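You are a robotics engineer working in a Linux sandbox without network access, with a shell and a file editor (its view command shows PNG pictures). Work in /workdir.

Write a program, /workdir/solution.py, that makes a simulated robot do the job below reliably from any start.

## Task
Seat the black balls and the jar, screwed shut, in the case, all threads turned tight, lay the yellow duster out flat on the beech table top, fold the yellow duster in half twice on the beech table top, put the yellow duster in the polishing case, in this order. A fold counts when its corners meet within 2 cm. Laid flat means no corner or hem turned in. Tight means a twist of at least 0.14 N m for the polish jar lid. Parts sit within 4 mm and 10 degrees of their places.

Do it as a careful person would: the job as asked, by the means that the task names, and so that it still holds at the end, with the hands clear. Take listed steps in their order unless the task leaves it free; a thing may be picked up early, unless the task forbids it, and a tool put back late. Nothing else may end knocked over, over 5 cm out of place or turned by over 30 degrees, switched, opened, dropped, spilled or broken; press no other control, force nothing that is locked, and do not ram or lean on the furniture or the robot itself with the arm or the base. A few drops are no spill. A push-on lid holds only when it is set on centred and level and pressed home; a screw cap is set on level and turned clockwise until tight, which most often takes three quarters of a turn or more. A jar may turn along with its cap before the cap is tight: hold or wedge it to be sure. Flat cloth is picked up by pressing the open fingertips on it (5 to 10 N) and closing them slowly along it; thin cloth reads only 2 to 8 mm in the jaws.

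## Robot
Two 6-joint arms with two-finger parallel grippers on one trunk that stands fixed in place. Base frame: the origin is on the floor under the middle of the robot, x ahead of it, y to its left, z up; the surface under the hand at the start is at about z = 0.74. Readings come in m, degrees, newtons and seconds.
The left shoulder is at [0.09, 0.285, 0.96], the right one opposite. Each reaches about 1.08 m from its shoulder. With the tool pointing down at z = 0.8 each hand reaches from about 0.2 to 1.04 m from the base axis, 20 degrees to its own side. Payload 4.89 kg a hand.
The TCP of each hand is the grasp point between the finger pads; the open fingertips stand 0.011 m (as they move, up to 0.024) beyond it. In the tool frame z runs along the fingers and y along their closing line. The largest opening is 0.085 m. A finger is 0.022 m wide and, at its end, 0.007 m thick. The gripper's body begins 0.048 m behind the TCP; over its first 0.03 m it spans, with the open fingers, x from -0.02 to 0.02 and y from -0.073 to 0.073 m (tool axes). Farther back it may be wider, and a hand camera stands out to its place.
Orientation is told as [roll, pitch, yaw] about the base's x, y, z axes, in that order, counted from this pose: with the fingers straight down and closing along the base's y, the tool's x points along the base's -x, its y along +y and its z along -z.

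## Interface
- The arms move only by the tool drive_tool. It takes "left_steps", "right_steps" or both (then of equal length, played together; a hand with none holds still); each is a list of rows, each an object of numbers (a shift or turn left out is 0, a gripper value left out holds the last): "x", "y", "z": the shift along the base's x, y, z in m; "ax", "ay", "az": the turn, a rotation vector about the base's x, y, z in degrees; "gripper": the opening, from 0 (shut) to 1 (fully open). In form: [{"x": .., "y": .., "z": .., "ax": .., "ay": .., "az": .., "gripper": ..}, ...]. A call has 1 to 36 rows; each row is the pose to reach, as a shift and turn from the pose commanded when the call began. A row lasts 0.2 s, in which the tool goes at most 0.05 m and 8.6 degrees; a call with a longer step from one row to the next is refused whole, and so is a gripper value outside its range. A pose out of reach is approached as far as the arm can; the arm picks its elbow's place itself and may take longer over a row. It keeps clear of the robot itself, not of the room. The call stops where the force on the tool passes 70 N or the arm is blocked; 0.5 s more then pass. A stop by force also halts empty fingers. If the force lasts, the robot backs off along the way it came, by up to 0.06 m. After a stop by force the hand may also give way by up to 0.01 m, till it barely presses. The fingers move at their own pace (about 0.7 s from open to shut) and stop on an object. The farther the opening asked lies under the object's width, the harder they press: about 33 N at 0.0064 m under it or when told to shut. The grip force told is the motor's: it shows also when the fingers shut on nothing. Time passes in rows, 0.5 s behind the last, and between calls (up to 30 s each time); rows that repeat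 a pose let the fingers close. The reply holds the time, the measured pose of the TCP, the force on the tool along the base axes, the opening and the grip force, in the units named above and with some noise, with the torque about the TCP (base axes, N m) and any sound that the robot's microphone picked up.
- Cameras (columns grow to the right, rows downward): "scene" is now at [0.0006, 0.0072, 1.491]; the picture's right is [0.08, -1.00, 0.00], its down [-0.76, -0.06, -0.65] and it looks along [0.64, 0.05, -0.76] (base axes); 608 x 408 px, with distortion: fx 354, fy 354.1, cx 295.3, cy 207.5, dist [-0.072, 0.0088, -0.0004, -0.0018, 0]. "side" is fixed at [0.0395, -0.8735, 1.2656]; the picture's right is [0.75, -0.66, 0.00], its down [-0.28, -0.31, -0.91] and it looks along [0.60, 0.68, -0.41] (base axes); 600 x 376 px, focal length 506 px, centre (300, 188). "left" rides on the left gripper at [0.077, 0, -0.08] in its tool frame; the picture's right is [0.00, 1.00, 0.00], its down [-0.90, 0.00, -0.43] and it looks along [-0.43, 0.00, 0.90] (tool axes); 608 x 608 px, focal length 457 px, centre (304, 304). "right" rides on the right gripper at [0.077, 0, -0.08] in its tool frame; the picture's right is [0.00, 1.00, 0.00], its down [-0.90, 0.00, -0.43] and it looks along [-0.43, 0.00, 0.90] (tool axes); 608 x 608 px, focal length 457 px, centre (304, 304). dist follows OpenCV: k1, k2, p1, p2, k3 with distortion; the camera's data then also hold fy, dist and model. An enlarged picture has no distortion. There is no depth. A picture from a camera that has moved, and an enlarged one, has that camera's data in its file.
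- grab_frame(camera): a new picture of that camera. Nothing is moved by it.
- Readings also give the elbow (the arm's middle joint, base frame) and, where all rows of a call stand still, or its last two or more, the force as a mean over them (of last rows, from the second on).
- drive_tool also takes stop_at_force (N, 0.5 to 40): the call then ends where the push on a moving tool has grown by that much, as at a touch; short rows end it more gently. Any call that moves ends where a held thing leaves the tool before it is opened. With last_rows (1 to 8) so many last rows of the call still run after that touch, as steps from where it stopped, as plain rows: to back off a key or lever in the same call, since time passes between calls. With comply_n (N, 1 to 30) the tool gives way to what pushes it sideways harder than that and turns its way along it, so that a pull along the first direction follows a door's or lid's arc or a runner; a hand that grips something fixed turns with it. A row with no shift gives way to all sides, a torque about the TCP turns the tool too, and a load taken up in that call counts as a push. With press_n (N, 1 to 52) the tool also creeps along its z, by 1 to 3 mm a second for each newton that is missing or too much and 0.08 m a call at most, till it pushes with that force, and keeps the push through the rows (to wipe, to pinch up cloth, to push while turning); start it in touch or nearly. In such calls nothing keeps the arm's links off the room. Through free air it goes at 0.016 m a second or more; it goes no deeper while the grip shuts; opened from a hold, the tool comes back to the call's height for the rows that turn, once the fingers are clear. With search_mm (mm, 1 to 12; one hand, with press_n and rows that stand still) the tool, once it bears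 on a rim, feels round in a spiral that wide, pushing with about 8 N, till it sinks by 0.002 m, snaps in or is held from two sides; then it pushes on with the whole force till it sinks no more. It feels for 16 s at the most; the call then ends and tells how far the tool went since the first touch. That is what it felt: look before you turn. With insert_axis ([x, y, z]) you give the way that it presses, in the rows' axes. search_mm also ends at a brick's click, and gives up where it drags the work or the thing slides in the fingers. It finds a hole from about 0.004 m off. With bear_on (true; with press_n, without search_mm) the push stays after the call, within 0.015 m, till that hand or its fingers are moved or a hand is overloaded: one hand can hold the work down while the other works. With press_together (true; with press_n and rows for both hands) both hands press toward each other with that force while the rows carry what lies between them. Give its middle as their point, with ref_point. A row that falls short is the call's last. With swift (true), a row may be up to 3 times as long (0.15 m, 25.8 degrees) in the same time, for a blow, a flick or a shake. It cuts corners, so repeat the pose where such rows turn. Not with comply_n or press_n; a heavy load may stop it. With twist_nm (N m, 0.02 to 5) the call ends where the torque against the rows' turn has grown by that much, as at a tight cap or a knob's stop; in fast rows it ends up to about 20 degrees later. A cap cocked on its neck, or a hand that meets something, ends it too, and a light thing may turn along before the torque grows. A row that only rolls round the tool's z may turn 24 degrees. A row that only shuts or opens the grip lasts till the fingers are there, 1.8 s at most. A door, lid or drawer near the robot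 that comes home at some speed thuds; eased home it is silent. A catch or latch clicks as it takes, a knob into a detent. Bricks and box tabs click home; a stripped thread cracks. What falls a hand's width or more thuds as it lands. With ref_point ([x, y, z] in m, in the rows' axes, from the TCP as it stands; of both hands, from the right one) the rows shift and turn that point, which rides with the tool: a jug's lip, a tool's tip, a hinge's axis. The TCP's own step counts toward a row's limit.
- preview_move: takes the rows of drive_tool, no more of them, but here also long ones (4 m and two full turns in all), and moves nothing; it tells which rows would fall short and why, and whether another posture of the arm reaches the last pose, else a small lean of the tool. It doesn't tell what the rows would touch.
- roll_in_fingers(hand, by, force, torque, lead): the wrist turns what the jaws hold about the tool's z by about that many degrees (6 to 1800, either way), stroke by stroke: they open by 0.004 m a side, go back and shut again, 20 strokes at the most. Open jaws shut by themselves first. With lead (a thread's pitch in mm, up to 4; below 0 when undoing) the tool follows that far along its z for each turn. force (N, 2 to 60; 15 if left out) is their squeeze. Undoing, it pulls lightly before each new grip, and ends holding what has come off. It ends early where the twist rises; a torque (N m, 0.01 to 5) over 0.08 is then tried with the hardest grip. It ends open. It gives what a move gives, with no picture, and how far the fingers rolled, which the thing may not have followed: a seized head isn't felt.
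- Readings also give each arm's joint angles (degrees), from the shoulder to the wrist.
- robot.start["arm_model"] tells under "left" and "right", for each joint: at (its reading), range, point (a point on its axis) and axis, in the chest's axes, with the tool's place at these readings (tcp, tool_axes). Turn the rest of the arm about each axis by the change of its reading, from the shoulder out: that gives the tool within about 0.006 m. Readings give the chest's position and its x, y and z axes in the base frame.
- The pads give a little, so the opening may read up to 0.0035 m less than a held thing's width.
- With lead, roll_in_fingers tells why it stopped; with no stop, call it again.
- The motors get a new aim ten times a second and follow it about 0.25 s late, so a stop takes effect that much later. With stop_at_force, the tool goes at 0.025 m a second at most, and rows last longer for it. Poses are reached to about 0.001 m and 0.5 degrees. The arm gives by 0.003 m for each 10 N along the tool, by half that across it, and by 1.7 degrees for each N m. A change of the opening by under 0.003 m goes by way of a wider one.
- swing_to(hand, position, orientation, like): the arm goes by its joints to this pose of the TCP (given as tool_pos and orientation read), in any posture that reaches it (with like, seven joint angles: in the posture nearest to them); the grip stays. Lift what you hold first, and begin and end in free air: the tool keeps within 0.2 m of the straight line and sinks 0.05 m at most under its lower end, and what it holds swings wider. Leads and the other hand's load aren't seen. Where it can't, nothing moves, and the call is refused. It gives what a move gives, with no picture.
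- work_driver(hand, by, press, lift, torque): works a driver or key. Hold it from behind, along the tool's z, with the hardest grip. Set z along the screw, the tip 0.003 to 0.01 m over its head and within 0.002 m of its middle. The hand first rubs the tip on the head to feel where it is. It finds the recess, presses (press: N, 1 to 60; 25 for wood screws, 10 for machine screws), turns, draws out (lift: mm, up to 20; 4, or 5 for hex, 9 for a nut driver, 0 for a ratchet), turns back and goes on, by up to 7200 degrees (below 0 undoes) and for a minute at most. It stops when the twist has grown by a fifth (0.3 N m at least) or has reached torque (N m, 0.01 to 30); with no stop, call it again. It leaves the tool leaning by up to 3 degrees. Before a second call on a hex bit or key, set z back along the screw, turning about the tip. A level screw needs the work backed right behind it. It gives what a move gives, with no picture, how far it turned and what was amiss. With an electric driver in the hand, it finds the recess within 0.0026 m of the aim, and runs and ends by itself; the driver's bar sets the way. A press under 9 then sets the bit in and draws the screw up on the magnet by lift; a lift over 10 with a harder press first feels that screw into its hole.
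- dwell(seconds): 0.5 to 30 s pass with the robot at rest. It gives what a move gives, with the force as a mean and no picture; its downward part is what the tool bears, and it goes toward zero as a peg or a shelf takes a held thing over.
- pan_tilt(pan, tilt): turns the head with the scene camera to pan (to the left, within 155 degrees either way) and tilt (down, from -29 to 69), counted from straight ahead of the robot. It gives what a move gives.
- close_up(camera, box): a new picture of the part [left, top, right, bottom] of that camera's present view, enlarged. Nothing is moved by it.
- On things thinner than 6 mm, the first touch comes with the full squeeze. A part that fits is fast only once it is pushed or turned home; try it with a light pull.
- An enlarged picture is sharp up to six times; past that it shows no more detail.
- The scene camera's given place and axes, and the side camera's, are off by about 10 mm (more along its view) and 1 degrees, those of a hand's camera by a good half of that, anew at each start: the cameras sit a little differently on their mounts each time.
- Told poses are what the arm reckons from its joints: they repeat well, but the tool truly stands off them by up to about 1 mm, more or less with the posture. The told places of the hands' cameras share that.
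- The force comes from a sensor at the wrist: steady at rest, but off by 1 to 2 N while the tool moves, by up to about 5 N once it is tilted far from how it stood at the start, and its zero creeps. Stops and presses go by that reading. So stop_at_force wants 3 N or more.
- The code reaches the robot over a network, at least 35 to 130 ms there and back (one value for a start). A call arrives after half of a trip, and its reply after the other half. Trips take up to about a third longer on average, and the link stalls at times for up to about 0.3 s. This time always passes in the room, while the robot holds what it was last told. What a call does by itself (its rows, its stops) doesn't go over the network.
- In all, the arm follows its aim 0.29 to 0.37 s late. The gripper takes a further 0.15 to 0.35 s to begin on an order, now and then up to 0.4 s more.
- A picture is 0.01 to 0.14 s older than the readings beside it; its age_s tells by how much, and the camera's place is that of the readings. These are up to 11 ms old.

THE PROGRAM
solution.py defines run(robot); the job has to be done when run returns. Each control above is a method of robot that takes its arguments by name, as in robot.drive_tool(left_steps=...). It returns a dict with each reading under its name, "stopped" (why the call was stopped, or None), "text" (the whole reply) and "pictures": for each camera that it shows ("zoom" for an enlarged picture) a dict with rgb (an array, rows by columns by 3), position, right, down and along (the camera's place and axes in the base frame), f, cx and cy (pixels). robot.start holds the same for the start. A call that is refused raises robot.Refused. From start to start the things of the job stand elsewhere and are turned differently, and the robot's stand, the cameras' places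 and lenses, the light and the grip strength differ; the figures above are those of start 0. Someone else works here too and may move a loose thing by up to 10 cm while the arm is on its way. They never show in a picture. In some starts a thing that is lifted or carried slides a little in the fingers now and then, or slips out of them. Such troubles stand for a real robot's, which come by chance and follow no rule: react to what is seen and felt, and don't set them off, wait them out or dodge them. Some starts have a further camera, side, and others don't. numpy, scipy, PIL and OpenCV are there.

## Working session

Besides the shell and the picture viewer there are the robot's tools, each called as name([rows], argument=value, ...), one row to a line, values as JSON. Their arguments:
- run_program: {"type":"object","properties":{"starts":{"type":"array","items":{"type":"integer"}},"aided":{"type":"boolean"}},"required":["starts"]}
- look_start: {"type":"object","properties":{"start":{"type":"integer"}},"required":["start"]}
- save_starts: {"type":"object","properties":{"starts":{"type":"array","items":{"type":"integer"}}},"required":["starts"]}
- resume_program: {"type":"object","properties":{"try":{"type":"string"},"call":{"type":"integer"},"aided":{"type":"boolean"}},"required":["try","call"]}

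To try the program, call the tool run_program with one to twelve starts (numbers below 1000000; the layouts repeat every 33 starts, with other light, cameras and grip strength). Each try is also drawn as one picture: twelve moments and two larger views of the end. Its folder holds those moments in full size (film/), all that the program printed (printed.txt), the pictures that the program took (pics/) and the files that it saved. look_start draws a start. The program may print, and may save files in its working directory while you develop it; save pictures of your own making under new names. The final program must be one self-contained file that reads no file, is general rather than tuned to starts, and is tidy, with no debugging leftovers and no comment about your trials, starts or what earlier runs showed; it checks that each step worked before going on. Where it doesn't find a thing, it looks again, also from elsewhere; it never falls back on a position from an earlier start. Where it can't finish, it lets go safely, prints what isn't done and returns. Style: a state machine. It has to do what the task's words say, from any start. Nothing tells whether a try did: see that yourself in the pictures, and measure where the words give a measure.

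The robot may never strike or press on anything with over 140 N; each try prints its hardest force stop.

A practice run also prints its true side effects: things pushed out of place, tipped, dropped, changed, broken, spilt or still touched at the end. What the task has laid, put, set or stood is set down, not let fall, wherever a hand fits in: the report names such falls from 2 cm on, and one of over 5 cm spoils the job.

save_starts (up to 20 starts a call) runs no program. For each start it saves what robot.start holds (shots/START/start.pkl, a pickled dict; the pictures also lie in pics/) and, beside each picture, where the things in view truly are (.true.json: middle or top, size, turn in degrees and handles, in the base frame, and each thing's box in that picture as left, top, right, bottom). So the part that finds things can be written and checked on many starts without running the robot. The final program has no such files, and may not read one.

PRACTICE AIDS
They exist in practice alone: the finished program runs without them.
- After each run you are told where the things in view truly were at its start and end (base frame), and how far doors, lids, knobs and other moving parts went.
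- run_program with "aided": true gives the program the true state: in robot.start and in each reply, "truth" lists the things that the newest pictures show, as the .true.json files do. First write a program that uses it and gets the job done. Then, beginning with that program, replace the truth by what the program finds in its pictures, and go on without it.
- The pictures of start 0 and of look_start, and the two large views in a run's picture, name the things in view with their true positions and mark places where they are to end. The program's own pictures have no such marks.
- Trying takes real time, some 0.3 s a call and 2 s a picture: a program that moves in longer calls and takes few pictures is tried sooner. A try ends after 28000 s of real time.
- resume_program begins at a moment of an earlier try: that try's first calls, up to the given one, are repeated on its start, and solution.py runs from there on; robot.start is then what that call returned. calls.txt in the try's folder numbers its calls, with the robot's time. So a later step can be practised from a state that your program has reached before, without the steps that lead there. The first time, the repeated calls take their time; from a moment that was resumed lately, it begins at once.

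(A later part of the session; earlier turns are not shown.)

```bash
cd /workdir && wc -l src/*.py && cat src/a_core.py src/b_view.py
```

```text
  343 src/a_core.py
  133 src/b_view.py
   62 src/c_find.py
  123 src/d_parts.py
   63 src/dbg.py
   99 src/e_duster.py
   88 src/f_bench.py
  265 src/g_parts.py
  219 src/h_fingers.py
  315 src/i_folder.py
  127 src/j_job.py
 1837 total
"""Packs the polishing case: both balls, the jar screwed shut, then the duster, spread and folded twice.

Lengths are in metres and angles in degrees, in the base frame. A pose is (x, y, z, yaw, lean_x, lean_y):
the TCP, the tool's turn about the vertical, and the horizontal way and amount by which the fingers lean.
"""
import contextlib
import enum
import functools
import itertools
import math
from collections import Counter, namedtuple

import cv2
import numpy as np
from scipy import ndimage
from scipy.optimize import least_squares, minimize
from scipy.spatial.distance import cdist
from scipy.spatial.transform import Rotation

HANDS = ("left", "right")
OTHER = {"left": "right", "right": "left"}
UP = np.array([0.0, 0.0, 1.0])

# The robot
TOOL_DOWN = np.diag([-1.0, 1.0, -1.0])
CAMERA_PLACE = np.array([0.077, 0.0, -0.08])
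CAMERA_AXES = np.array([[0.0, 1.0, 0.0], [-0.9026, 0.0, -0.4305], [-0.4305, 0.0, 0.9026]]).T
FULL_OPEN = 0.085
FINGER_HALF_WIDTH = 0.011
TRUNK_ROOM = 0.33
ROW_KEYS = ("x", "y", "z", "ax", "ay", "az")
MAX_ROWS = 36

# The things
TABLE_Z = 0.74
BALL_RADIUS = 0.0064
REST_LIFT = 0.0048
JAR_FLATS, JAR_SHOULDER, JAR_HEIGHT, POLISH_RADIUS = 0.042, 0.034, 0.045, 0.0147
LID_RADIUS, LID_HEIGHT = 0.0205, 0.012
CASE_HALF, CASE_HEIGHT, CASE_FLOOR = np.array([0.1385, 0.1043]), 0.020, 0.005
TRAY_AT, TRAY_HALF = np.array([-0.034, 0.0]), 0.0975
POCKET_AT = np.array([0.0922, 0.0])
SOCKETS_AT = np.array([[0.0922, 0.07], [0.0922, -0.07]])
DUSTER_SIDE = 0.293


class Setback(Exception):
    """A step did not work out; the state machine recovers and tries it again."""


# ---------------------------------------------------------------- geometry

def unit(vector):
    return vector / max(math.hypot(*vector), 1e-9)


def distance(a, b):
    return math.dist(a, b)


def heading(angle):
    return np.array([np.cos(np.radians(angle)), np.sin(np.radians(angle))])


def bearing(vector):
    return math.degrees(math.atan2(vector[1], vector[0]))


def wrap(angle, period=360.0):
    return (angle + period / 2) % period - period / 2


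def above(points, height):
    """Points of the plan at a height over the table."""
    points = np.asarray(points, float)[..., :2]
    return np.concatenate([points, np.full(points.shape[:-1] + (1,), TABLE_Z + height)], axis=-1)


def ring(centre, radius, count=24, start=0.0):
    return np.asarray(centre)[:2] + radius * heading(start + np.arange(count) * 360 / count).T


def rectangle(half):
    return np.array([[1, 1], [-1, 1], [-1, -1], [1, -1]]) * half


def midpoints(corners):
    return (corners + np.roll(corners, 1, axis=0)) / 2


def divided(rows, parts=4):
    """The rows, with others set in evenly between them."""
    return np.vstack([rows[:1]] + [np.linspace(a, b, parts + 1)[1:] for a, b in itertools.pairwise(rows)])


class Frame:
    """An origin and a direction in the plan."""

    def __init__(self, origin, angle):
        self.origin, self.angle = np.array(origin, float), float(angle)
        self.axes = np.array([heading(angle), heading(angle + 90)])

    def to_base(self, points):
        return self.origin + np.asarray(points) @ self.axes

    def to_local(self, points):
        return (np.asarray(points)[..., :2] - self.origin) @ self.axes.T


def rotation(vector):
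    return cv2.Rodrigues(np.radians(vector))[0]


def tool_axes(pose):
    return rotation([pose[5], -pose[4], 0.0]) @ rotation([0.0, 0.0, pose[3]]) @ TOOL_DOWN


def turn_between(pose, goal):
    return Rotation.from_matrix(tool_axes(goal) @ tool_axes(pose).T).as_rotvec(degrees=True)


def shifted(pose, shift):
    moved = np.array(pose, float)
    moved[:len(shift)] += shift
    return moved


def raised(pose, rise):
    return shifted(pose, UP * rise)


def tip_length(width):
    """How far the fingertips stand beyond the TCP; they swing on an arc as they close."""
    return 0.057 * np.sqrt(1 - (width / 0.114 - 0.103) ** 2) - 0.0329


def pose_with(offset, point, yaw, lean=(0.0, 0.0)):
    """The pose that brings a place given in tool axes to a point."""
    pose = np.r_[point, yaw, lean]
    return shifted(pose, -tool_axes(pose) @ offset)


def place_of(offset, pose):
    return pose[:3] + tool_axes(pose) @ offset


TIP = UP * tip_length(0.0)


# ---------------------------------------------------------------- arms

class Arm:
    """Reach and outline of one arm, taken from the robot's own joint model."""

    def __init__(self, model, chest):
        point, axis = np.array(model["point"]) + chest, np.array(model["axis"])
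        tcp = np.array(model["tcp"]) + chest
        self.base = point[0]
        self.upper = np.linalg.norm(np.cross(point[3] - point[1], axis[1]))
        self.fore = np.linalg.norm(np.cross(point[4] - point[3], axis[1]))
        self.inset = (point[5] - point[0]) @ axis[1]
        self.knuckle = abs((point[6] - point[5]) @ axis[5])
        self.tool = abs((tcp - point[5]) @ axis[6])

    def azimuth(self, point):
        out = np.asarray(point)[:2] - self.base[:2]
        return bearing(out) - np.degrees(math.asin(self.inset / max(math.hypot(*out), abs(self.inset))))

    def wrist(self, pose):
        """The three wrist joints, from the forearm's end to the tool's root."""
        along = tool_axes(pose)[:, 2]
        root = pose[:3] - self.tool * along
        x, y = heading(self.azimuth(root) + 90)
        middle = root - self.knuckle * unit(np.array([-along[2] * y, along[2] * x, along[0] * y - along[1] * x]))
        return middle - (self.inset * x, self.inset * y, 0.0), middle, root

    def spare(self, pose):
        """The stretch that the arm has left at a pose; below zero it is out of reach."""
        end, middle, root = self.wrist(pose)
        roughly = pose[3] - self.azimuth(root)
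        roll = roughly + wrap(bearing((middle - root) @ tool_axes(pose)) - roughly)
        return self.upper + self.fore - 0.010 - distance(end, self.base) if abs(roll) < 165 else -1.0

    def leaning(self, offset, point, yaw, lean=(0.0, 0.0), most=60):
        """Like pose_with, leaning outward as much as it takes to reach; None if that is too much."""
        out = heading(self.azimuth(point))
        for more in range(0, most + 1, 2):
            pose = pose_with(offset, point, yaw, lean + more * out)
            if self.spare(pose) >= 0:
                return pose
        return None

    def pitching(self, offset, point, yaw, tilt=0.0, most=34):
        """Like leaning, but about the fingers' closing line only, which thus stays level."""
        sense = np.sign(heading(yaw) @ heading(self.azimuth(point))) or 1.0
        for pitch in np.arange(tilt * sense, most + 1, 2) * sense:
            pose = pose_with(offset, point, yaw, pitch * heading(yaw))
            if min(self.spare(pose), self.spare(raised(pose, 0.04))) >= 0:
                return pose
        return None

    def lifted(self, pose, height):
        """A pose over the given one with the TCP at least this high, leaning as reach asks."""
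        point = above(pose, max(height, pose[2] - TABLE_Z))
        reached = self.leaning(np.zeros(3), point, pose[3], pose[4:])
        return np.r_[point, pose[3:]] if reached is None else reached

    def spheres(self, pose):
        """Centres and radii of spheres that cover the forearm, wrist, gripper and camera."""
        end, middle, root = self.wrist(pose)
        span, way = distance(end, self.base), unit(end - self.base)
        along = (span ** 2 + self.upper ** 2 - self.fore ** 2) / (2 * span)
        elbow = self.base + along * way + np.sqrt(max(self.upper ** 2 - along ** 2, 0)) * unit(UP - way * way[2])
        gripper = np.array([[0, 0, 0.01], [0, 0.03, -0.03], [0, -0.03, -0.03], [0, 0.035, -0.065],
                            [0, -0.035, -0.065], CAMERA_PLACE, [0, 0, -0.11], [0, 0, -0.15], [0, 0, -0.19]])
        centres = np.vstack([np.linspace(elbow, end, 7), (end + middle) / 2, middle, root,
                             pose[:3] + gripper @ tool_axes(pose).T])
        return centres, np.r_[[0.06] * 10, 0.02, [0.027] * 4, 0.03, [0.048] * 3]


class Rig:
    """The robot's calls, with its latest readings and the hand cameras' true mounts."""

    def __init__(self, robot):
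        self.robot = robot
        self.readings = dict(robot.start)
        chest = np.array(robot.start["chest position"])
        self.arms = {hand: Arm(robot.start["arm_model"][hand], chest) for hand in HANDS}
        self.mounts = {hand: np.zeros(6) for hand in HANDS}
        self.facing = 0.0

    def call(self, name, **arguments):
        reply = getattr(self.robot, name)(**arguments)
        self.readings.update(reply)
        DBG.call(self, name, arguments, reply)  #DBG
        return reply

    def width(self, hand):
        return self.readings[hand + "_width"]

    def force(self, hand):
        return np.array(self.readings[hand + "_ft_force"])

    def pose(self, hand):
        position = np.array(self.readings[hand + "_tool_pos"])
        turn = Rotation.from_euler("xyz", self.readings[hand + "_orientation"], degrees=True)
        along = turn.apply(-UP)
        lean = unit(along[:2]) * np.degrees(np.arctan2(np.linalg.norm(along[:2]), -along[2]))
        upright = Rotation.from_rotvec([-lean[1], lean[0], 0.0], degrees=True) * turn
        azimuth = self.arms[hand].azimuth(position)
        return np.r_[position, azimuth + wrap(upright.as_rotvec(degrees=True)[2] - azimuth), lean]

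    def gap(self, poses):
        """The least room between the two arms at these poses."""
        (left, left_radii), (right, right_radii) = (self.arms[hand].spheres(poses[hand]) for hand in HANDS)
        return (cdist(left, right) - left_radii[:, None] - right_radii).min()

    def follow(self, paths, pace=0.045, turn_pace=7.5, width=None, **options):
        """Moves the hands together through their lists of poses; returns why that was stopped, or None."""
        tracks = {hand: [self.pose(hand)] for hand in paths}
        for goals in zip(*paths.values()):
            legs = [(track[-1], goal) for track, goal in zip(tracks.values(), goals)]
            length = max(max(distance(a[:3], b[:3]) / pace, distance(a[3:], b[3:]) / turn_pace) for a, b in legs)
            for track, (a, b) in zip(tracks.values(), legs):
                track.extend(np.linspace(a, b, int(length) + 2)[1:])
        done, last = 0, len(next(iter(tracks.values()))) - 1
        while done < last:
            end = min(done + MAX_ROWS, last)
            while any(distance(pose[3:], track[done][3:]) > 150
                      for track in tracks.values() for pose in track[done:end + 1]):
                end -= 1
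            steps = {hand + "_steps": [self.row(track[done], pose, width) for pose in track[done + 1:end + 1]]
                     for hand, track in tracks.items()}
            stopped = self.call("drive_tool", **steps, **options)["stopped"]
            if stopped:
                return stopped
            done = end
        return None

    @staticmethod
    def row(origin, pose, width):
        row = dict(zip(ROW_KEYS, np.r_[pose[:3] - origin[:3], turn_between(origin, pose)].tolist()))
        if width is not None:
            row["gripper"] = float(np.clip(width / FULL_OPEN, 0, 1))
        return row

    def move_all(self, paths, **options):
        """Like follow, for moves that have to arrive."""
        if any(pose is None for path in paths.values() for pose in path):
            raise Setback("a pose is out of reach")
        stopped = self.follow(paths, **options)
        if stopped:
            raise Setback(stopped)
        for hand, path in paths.items():
            if distance(self.pose(hand)[:3], path[-1][:3]) > 0.015:
                raise Setback(f"the {hand} hand fell short of its goal")

    def move(self, hand, *path, **options):
        self.move_all({hand: path}, **options)

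    def travel(self, goals, height=0.11, width=None):
        """Takes hands to poses by ways that keep this high over the table; a hand with none draws back."""
        if any(goal is None for goal in goals.values()):
            raise Setback("a pose is out of reach")
        ways = {hand: self.way_to(hand, goals.get(hand, self.rest(hand)), height) for hand in HANDS}
        crossings = zip(*(np.linspace(*way[:2], 12)[1:] for way in ways.values()))
        if goals and any(self.gap(dict(zip(HANDS, poses))) < 0.015 for poses in crossings):
            self.travel({})
            ways = {hand: self.way_to(hand, goal, height) for hand, goal in goals.items()}
        self.move_all(ways, width=width)

    def way_to(self, hand, goal, height):
        return [self.arms[hand].lifted(pose, height) for pose in (self.pose(hand), goal)] + [goal]

    def rest(self, hand):
        """A hand's pose on its own side, out of the other's way and view."""
        arm = self.arms[hand]
        place = above(arm.base[:2] + 0.48 * heading(self.facing + (15 if hand == "left" else -15)), 0.3)
        return np.r_[place, arm.azimuth(place), 0, 0]

    def touch(self, hand, depth, force=4.0):
        """Sinks by at most this depth; tells whether the tool met something."""
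        return bool(self.follow({hand: [raised(self.pose(hand), -depth)]}, pace=0.003, stop_at_force=force))

    def grip(self, hands, *widths, **options):
        rows = [{"gripper": float(np.clip(width / FULL_OPEN, 0, 1))} for width in widths]
        self.call("drive_tool", **{hand + "_steps": rows for hand in hands}, **options)

    def view(self, hand):
        picture = self.call("grab_frame", camera=hand)["pictures"][hand]
        return View.of_hand(picture, self.pose(hand), self.mounts[hand])

    def sighting(self, hand, point, reach, yaw=None, lean=(0.0, 0.0)):
        """The pose whose camera sees a point from this far, clear of the fingers."""
        arm = self.arms[hand]
        offset = CAMERA_PLACE + reach * CAMERA_AXES @ unit(np.array([0.0, -0.17, 1.0]))
        return arm.leaning(offset, point, arm.azimuth(point) if yaw is None else yaw, np.array(lean))

    def look(self, hand, point, reach, yaw=None, lean=(0.0, 0.0)):
        self.travel({hand: self.sighting(hand, point, reach, yaw, lean)}, width=FULL_OPEN)
        self.call("dwell", seconds=0.5)
        return self.view(hand)


# ---------------------------------------------------------------- pictures

class View:
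    """A picture with the place and lens of its camera."""

    def __init__(self, picture, position=None, axes=None):
        self.picture, self.rgb = picture, picture["rgb"]
        self.position = np.array(picture["position"]) if position is None else position
        self.axes = np.c_[picture["right"], picture["down"], picture["along"]] if axes is None else axes
        self.focal = np.array([picture["f"], picture.get("fy", picture["f"])])
        self.centre = np.array([picture["cx"], picture["cy"]]) - 0.5
        self.radial = np.array(picture.get("dist", (0.0, 0.0)))[:2]

    @classmethod
    def of_hand(cls, picture, pose, mount):
        axes = tool_axes(pose) @ CAMERA_AXES @ Rotation.from_rotvec(mount[3:]).as_matrix()
        return cls(picture, place_of(CAMERA_PLACE + mount[:3], pose), axes)

    def bulge(self, rays):
        square = np.minimum((rays ** 2).sum(axis=-1, keepdims=True), 2.0)
        return 1 + self.radial[0] * square + self.radial[1] * square ** 2

    def project(self, points):
        local = (points - self.position) @ self.axes
        rays = local[..., :2] / np.maximum(local[..., 2:], 1e-3)
        return (rays * self.bulge(rays) * self.focal + self.centre).astype(np.float32)

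    def ground(self, pixels, height=0.0):
        """Where the rays through these pixels come to a height over the table."""
        seen = rays = (np.asarray(pixels, float) - self.centre) / self.focal
        for _ in range(4):
            rays = seen / self.bulge(rays)
        rays = rays @ self.axes.T[:2] + self.axes[:, 2]
        return self.position[:2] + rays[..., :2] * (TABLE_Z + height - self.position[2]) / rays[..., 2:]

    def shows(self, points):
        pixels = self.project(points)
        return ((pixels >= 0) & (pixels <= np.array(self.rgb.shape[1::-1]) - 1)).all(axis=-1)

    def sample(self, points):
        """The picture's green at a list of points in space."""
        return ndimage.map_coordinates(self.rgb[..., 1], self.project(points).T[::-1], order=1, output=np.float32)


class Plan:
    """A view redrawn to scale as seen from above, with its colours told relative to the table's wood."""

    def __init__(self, view, centre, half, scale, height=0.0):
        self.view, self.scale, self.corner = view, scale, np.asarray(centre)[:2] - half
        steps = np.arange(int(2 * half / scale))
        self.points = self.to_base(np.stack(np.meshgrid(steps, steps), axis=-1))
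        pixels = view.project(above(self.points, height))
        self.seen = ((pixels >= 0) & (pixels <= np.array(view.rgb.shape[1::-1]) - 1)).all(axis=-1)
        self.rgb = cv2.remap(view.rgb, pixels, None, cv2.INTER_LINEAR, borderMode=cv2.BORDER_REPLICATE)
        self.light, self.red, self.yellow = np.moveaxis(tones(self.rgb) - wood_tone(view.rgb), -1, 0)

    def to_base(self, cells):
        return self.corner + np.asarray(cells) * self.scale

    def to_cells(self, points):
        return np.round((np.asarray(points)[..., :2] - self.corner) / self.scale).astype(np.int32)

    def inside(self, polygon):
        return cv2.fillPoly(np.zeros(self.seen.shape, np.uint8), [self.to_cells(polygon)], 1) > 0

    def at(self, image, points):
        cells = np.clip(self.to_cells(points), 0, len(image) - 1)
        return image[cells[..., 1], cells[..., 0]]

    def disc(self, size):
        cells = int(size / self.scale) // 2 * 2 + 1
        return cv2.getStructuringElement(cv2.MORPH_ELLIPSE, (cells, cells))

    def blobs(self, mask, speck=0.0, crack=0.0):
        """The outlines of a mask's patches, largest first, with cracks closed and specks left out."""
        mask = cv2.morphologyEx(mask.astype(np.uint8), cv2.MORPH_CLOSE, self.disc(crack))
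        mask = cv2.morphologyEx(mask, cv2.MORPH_OPEN, self.disc(speck))
        contours = cv2.findContours(mask, cv2.RETR_EXTERNAL, cv2.CHAIN_APPROX_NONE)[0]
        outlines = [self.to_base(contour[:, 0]) for contour in contours if cv2.contourArea(contour) > 0]
        return sorted(outlines, key=area, reverse=True)

    def wood(self):
        return self.seen & (self.light > -0.6) & (abs(self.red) < 0.13) & (abs(self.yellow - 0.02) < 0.22)


def tones(rgb):
    """Logarithms of green, of red over green and of green over blue."""
    red, green, blue = np.moveaxis(np.log(cv2.GaussianBlur(rgb.astype(np.float32), (0, 0), 0.8) + 8), -1, 0)
    return np.stack([green, red - green, green - blue], axis=-1)


def wood_tone(rgb):
    """The tones of the light, warm wood in a picture, whatever the camera's exposure and cast."""
    values = tones(rgb)[::3, ::3].reshape(-1, 3)
    light, red, yellow = values.T
    warm = values[(red > 0.02) & (red < 0.42) & (yellow > 0.17) & (yellow < 0.68) & (yellow > red) & (light > 4.4)]
    if len(warm) < 50:
        return np.array([5.15, 0.21, 0.37], np.float32)
    return np.median(warm[warm[:, 0] > np.percentile(warm[:, 0], 95) - 0.4], axis=0)


def area(outline):
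    return cv2.contourArea(np.float32(outline))


def centroid(outline):
    moments = cv2.moments(np.float32(outline) * 1000)
    return np.array([moments["m10"], moments["m01"]]) / moments["m00"] / 1000


def resampled(outline, step):
    closed = np.vstack([outline, outline[:1]])
    run = np.r_[0, np.cumsum(np.linalg.norm(np.diff(closed, axis=0), axis=1))]
    marks = np.arange(0, run[-1], step)
    return np.c_[np.interp(marks, run, closed[:, 0]), np.interp(marks, run, closed[:, 1])]


def hull(points):
    return cv2.convexHull(np.float32(points))[:, 0].astype(float)


def depth_in(outline, point):
    """How far a point lies inside an outline; below zero outside it."""
    return cv2.pointPolygonTest(np.float32(outline), (float(point[0]), float(point[1])), True)


def box_around(outline, towards):
    """The frame and half sizes of the least rectangle round an outline, with its x axis nearest a bearing."""
    centre, _, angle = cv2.minAreaRect(np.float32(outline) * 1000)
    frame = Frame(np.array(centre) / 1000, towards + wrap(angle - towards, 90))
    return frame, abs(frame.to_local(outline)).max(axis=0)
```

```bash
cd /workdir && cat src/h_fingers.py
```

```text
# ---------------------------------------------------------------- handling cloth

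# A hold closes the fingers along a bearing: astride a point or, with a sweep, one finger from that point to the other.
# It then takes the point through its stops: rows of x, y, height over the table, turn, and lean in x and y.
Hold = namedtuple("Hold", "point closing sweep stops")
Move = namedtuple("Move", "cost routes")
PINCH_FORCE, STROKE_FORCE = 7, 5
PINCH_WIDTH, EDGE_WIDTH, SLIDE_WIDTH = 0.036, 0.045, 0.08
ONE_LAYER, TWO_LAYERS = 0.0013, 0.0018


def stop(point, height, turn=0.0, lean=(0.0, 0.0)):
    return np.r_[point, height, turn, lean]


def carried(point, first, way):
    """The stops of a point that rides with a frame through a list of frames and heights."""
    turns = np.unwrap([0] + [frame.angle - first.angle for frame, _ in way], period=360)[1:]
    return [stop(frame.to_base(first.to_local(point)), height, turn) for (frame, height), turn in zip(way, turns)]


def cheapest(moves):
    return min(filter(None, moves), key=lambda move: move.cost, default=None)


def lower_tip(yaw, lean, width):
    """The end, in tool axes, of the lower pad of a hand that leans along its closing line."""
    return np.array([0.0, -np.sign(heading(yaw + 90) @ lean) * width / 2, tip_length(width)])


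class Fingers:
    """Plans and makes the moves of one or both hands on cloth."""

    def __init__(self, rig):
        self.rig = rig

    def postures(self, hand, hold, slack, tilts):
        """The poses in which a hand can begin a hold, each with its cost and the tilt that it keeps."""
        arm, postures = self.rig.arms[hand], []
        azimuths = [arm.azimuth(point) for point in (hold.point, hold.stops[-1])]
        for turn, side, tilt in itertools.product(range(-slack, slack + 1, 15), (90, -90), tilts):
            yaw = azimuths[0] + wrap(hold.closing + side + turn - azimuths[0])
            wound = max(abs(yaw - azimuths[0]), abs(yaw + hold.stops[-1][3] - azimuths[1]))
            middle = above(hold.point + hold.sweep / 2 * heading(hold.closing + turn), 0.0)
            pose = arm.pitching(TIP, middle, yaw, tilt) if wound < 155 else None
            if pose is not None:
                postures.append((abs(turn) / 25 + np.linalg.norm(pose[4:]) / 20 + (wound / 140) ** 3, pose, tilt))
        return postures

    def route(self, hand, hold, first, tilt):
        """A hold's poses: open, closed, and through its stops; None if one is out of reach."""
        arm, line = self.rig.arms[hand], heading(first[3] + 90)
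        sweep = hold.sweep * np.sign(line @ heading(hold.closing))
        poses = [first, shifted(first, sweep / 2 * line)]
        for x, y, height, turn, *lean in divided(hold.stops):
            yaw = first[3] + turn
            point = above((x, y) + sweep * heading(yaw + 90), height)
            if height < 0.021 and not any(lean):
                pose = arm.pitching(TIP, point, yaw, tilt, 44)
            else:
                pose = arm.leaning(TIP, point, yaw, lean + tilt * heading(yaw), 76)
            if pose is None or np.linalg.norm(pose[4:]) > 50 + 60 * height:
                return None
            poses.append(pose)
        return [raised(pose, FINGER_HALF_WIDTH * np.sin(np.radians(np.linalg.norm(pose[4:])))) for pose in poses]

    def plan(self, holds, slack=0):
        """The cheapest move that gives one or two holds to the hands, or None."""
        tilts = (0,) if len(holds) == 1 else (0, 10, -10, 20, -20)
        postures = {(hand, index): self.postures(hand, hold, slack, tilts)
                    for hand in HANDS for index, hold in enumerate(holds)}

        @functools.cache
        def route(hand, index, choice):
            return self.route(hand, holds[index], *postures[hand, index][choice][1:])

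        def best(hands):
            options = [[(posture[0], hand, index, choice) for choice, posture in enumerate(postures[hand, index])]
                       for index, hand in enumerate(hands)]
            for picks in sorted(itertools.product(*options), key=lambda picks: sum(pick[0] for pick in picks))[:250]:
                routes = {pick[1]: route(*pick[1:]) for pick in picks}
                if all(routes.values()) and (len(holds) == 1 or all(
                        self.rig.gap(dict(zip(routes, poses))) > 0.02 for poses in zip(*routes.values()))):
                    leans = [distance(poses[-1][4:], hold.stops[-1][4:]) for poses, hold in zip(routes.values(), holds)]
                    return Move(sum(pick[0] for pick in picks) + sum(leans) / 30, routes)
            return None

        return cheapest(map(best, itertools.permutations(HANDS, len(holds))))

    def edge_plan(self, approach, stops):
        """A move that leads the lower fingertip under an edge and takes that through some stops, or None."""
        moves, lean = [], stops[0][4:]
        for hand, arm in self.rig.arms.items():
            yaw = arm.azimuth(approach[0]) + wrap(bearing(lean) + 90 - arm.azimuth(approach[0]), 180)
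            route = [pose_with(lower_tip(yaw, lean, EDGE_WIDTH), point, yaw, lean) for point in approach]
            route += [pose_with(TIP, above(row, row[2]), yaw + row[3], row[4:]) for row in divided(stops, 2)]
            spare = min(map(arm.spare, route))
            if spare > 0 and min(math.hypot(*joint[:2]) for joint in arm.wrist(route[0])) > TRUNK_ROOM:
                moves.append(Move(-spare, {hand: route}))
        return cheapest(moves)

    def slide_plan(self, start, end, turn, lag):
        """A move that keeps both open fingertips on the table between two points, and overturns by a lag; or None."""
        moves = []
        for (hand, arm), roll in itertools.product(self.rig.arms.items(), range(-60, 61, 15)):
            yaw = arm.azimuth(start) + roll - (turn + lag) / 2
            route = [arm.pitching(UP * tip_length(SLIDE_WIDTH), above(point, 0.0), yaw + angle)
                     for point, angle in ((start, 0), (end, turn + lag), (end, turn))]
            if all(pose is not None for pose in route):
                lean = sum(np.linalg.norm(pose[4:]) for pose in route[:2])
                moves.append(Move(lean / 25 + abs(roll) / 300, {hand: route}))
        return cheapest(moves)

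    def hover(self, poses, width, height=0.12):
        """Brings the hands over these poses."""
        self.rig.travel({hand: self.rig.arms[hand].lifted(pose, height) for hand, pose in poses.items()}, height, width)

    def press(self, hands, force, depth=0.035):
        for hand in hands:
            self.rig.touch(hand, depth)
        self.rig.call("drive_tool", **{hand + "_steps": [{"z": 0.0}] * 5 for hand in hands}, press_n=force)

    def land(self, move, width, force, floor=0.0):
        """Presses the fingertips on the cloth where a move begins; it may lie this high over the table."""
        if move is None:
            raise Setback("the duster lies out of reach")
        poses = {hand: raised(route[0], floor) for hand, route in move.routes.items()}
        self.hover(poses, width)
        self.rig.move_all({hand: [raised(pose, 0.04), raised(pose, 0.014)] for hand, pose in poses.items()}, pace=0.025)
        self.press(poses, force, floor + 0.035)

    def rub(self, shifts, widths, force):
        """Takes the pressed fingertips slowly from one opening to another while the hands shift."""
        shares, steps = np.r_[np.linspace(0, 1, 12), 1], {}
        for hand, shift in shifts.items():
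            pose = self.rig.pose(hand)
            steps[hand + "_steps"] = [self.rig.row(pose, shifted(pose, late * shift), np.interp(share, (0, 1), widths))
                                      for late, share in itertools.pairwise(shares)]
        self.rig.call("drive_tool", **steps, press_n=force)

    def begin(self, move, widths, force, floor=0.0):
        self.land(move, widths[0], force, floor)
        self.rub({hand: route[1] - route[0] for hand, route in move.routes.items()}, widths, force)
        self.rig.follow({hand: [raised(self.rig.pose(hand), 0.007)] for hand in move.routes}, pace=0.002)

    def pinch(self, move, width, floor=0.0):
        self.begin(move, (width, 0.0), PINCH_FORCE, floor)
        self.check_hold(move.routes)

    def check_hold(self, hands, least=ONE_LAYER):
        DBG.widths(hands)  #DBG
        if min(map(self.rig.width, hands)) < least:
            raise Setback("the fingers have no hold of the duster")

    def clamp(self, move):
        """Brings the lower finger up under an overhanging edge, and takes hold."""
        (hand, route), = move.routes.items()
        self.hover({hand: route[0]}, EDGE_WIDTH)
        self.rig.move(hand, raised(route[0], 0.04), route[0], pace=0.02)
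        self.rig.move(hand, *route[1:3], pace=0.007)
        self.close_down(hand)

    def close_down(self, hand):
        """Shuts the upper finger on the lower one, which keeps its place."""
        pose = self.rig.pose(hand)
        yaw, lean = pose[3], pose[4:]
        anchor = raised(place_of(lower_tip(yaw, lean, EDGE_WIDTH), pose), 0.001)
        rows = [self.rig.row(pose, pose_with(lower_tip(yaw, lean, width), anchor, yaw, lean), width)
                for width in np.r_[np.linspace(EDGE_WIDTH, 0, 10), 0, 0]]
        self.rig.call("drive_tool", **{hand + "_steps": rows})

    def slide(self, move):
        self.land(move, SLIDE_WIDTH, STROKE_FORCE, floor=0.01)
        (hand, route), = move.routes.items()
        way = [shifted(self.rig.pose(hand), pose - route[0]) for pose in route[1:]]
        self.rig.follow({hand: way}, pace=0.012, turn_pace=5, press_n=STROKE_FORCE)
        self.withdraw([hand])

    def carry(self, move, first=2, last=None, pace=0.025):
        self.rig.move_all({hand: route[first:last] for hand, route in move.routes.items()}, pace=pace)
        if last:
            self.check_hold(move.routes)

    def stretch(self, move, slack):
        """Draws the hands apart until the held hem is taut; returns the move, widened to match."""
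        rig = self.rig
        poses = {hand: rig.pose(hand) for hand in HANDS}
        out = {hand: unit(place_of(TIP, poses[hand]) - place_of(TIP, poses[OTHER[hand]])) for hand in HANDS}
        taut = rig.follow({hand: [shifted(poses[hand], out[hand] * slack / 2)] for hand in HANDS},
                          pace=0.002, stop_at_force=3)
        gain = distance(rig.pose("left")[:3], poses["left"][:3]) - 0.004 * bool(taut)
        return move._replace(routes={hand: [shifted(pose, gain * out[hand]) for pose in route]
                                     for hand, route in move.routes.items()})

    def withdraw(self, hands):
        rig = self.rig
        rig.follow({hand: [rig.arms[hand].lifted(rig.pose(hand), 0.1)] for hand in hands}, pace=0.02)

    def brush_off(self, hands, way, rise):
        """Opens the fingers a little and draws them off the cloth this way, which lays the held part down."""
        rig = self.rig
        rig.follow({hand: [raised(rig.pose(hand), rise / 3)] * 3 for hand in hands}, width=0.016)
        ends = {hand: shifted(rig.pose(hand), np.r_[0.03 * way, rise]) for hand in hands}
        rig.follow({hand: [rig.arms[hand].lifted(end, 0)] for hand, end in ends.items()}, pace=0.01)
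        self.withdraw(hands)

    def unpinch(self, move, width):
        """Makes a move's last leg pressed on the cloth and opens on the way, which draws the pinched folds flat."""
        rig, shifts = self.rig, {}
        for hand, route in move.routes.items():
            step, line = route[-4] - route[-5], heading(route[-5][3] + 90)
            shifts[hand] = np.r_[line * np.copysign(math.hypot(*step[:2]), line @ step[:2]), step[2:]]
        self.press(shifts, STROKE_FORCE)
        self.rub(shifts, (0.004, width + 0.012), STROKE_FORCE)
        rig.follow({hand: [shifted(rig.pose(hand), pose - route[-4]) for pose in route[-3:]]
                    for hand, route in move.routes.items()}, pace=0.012, press_n=STROKE_FORCE)
        self.withdraw(shifts)
```

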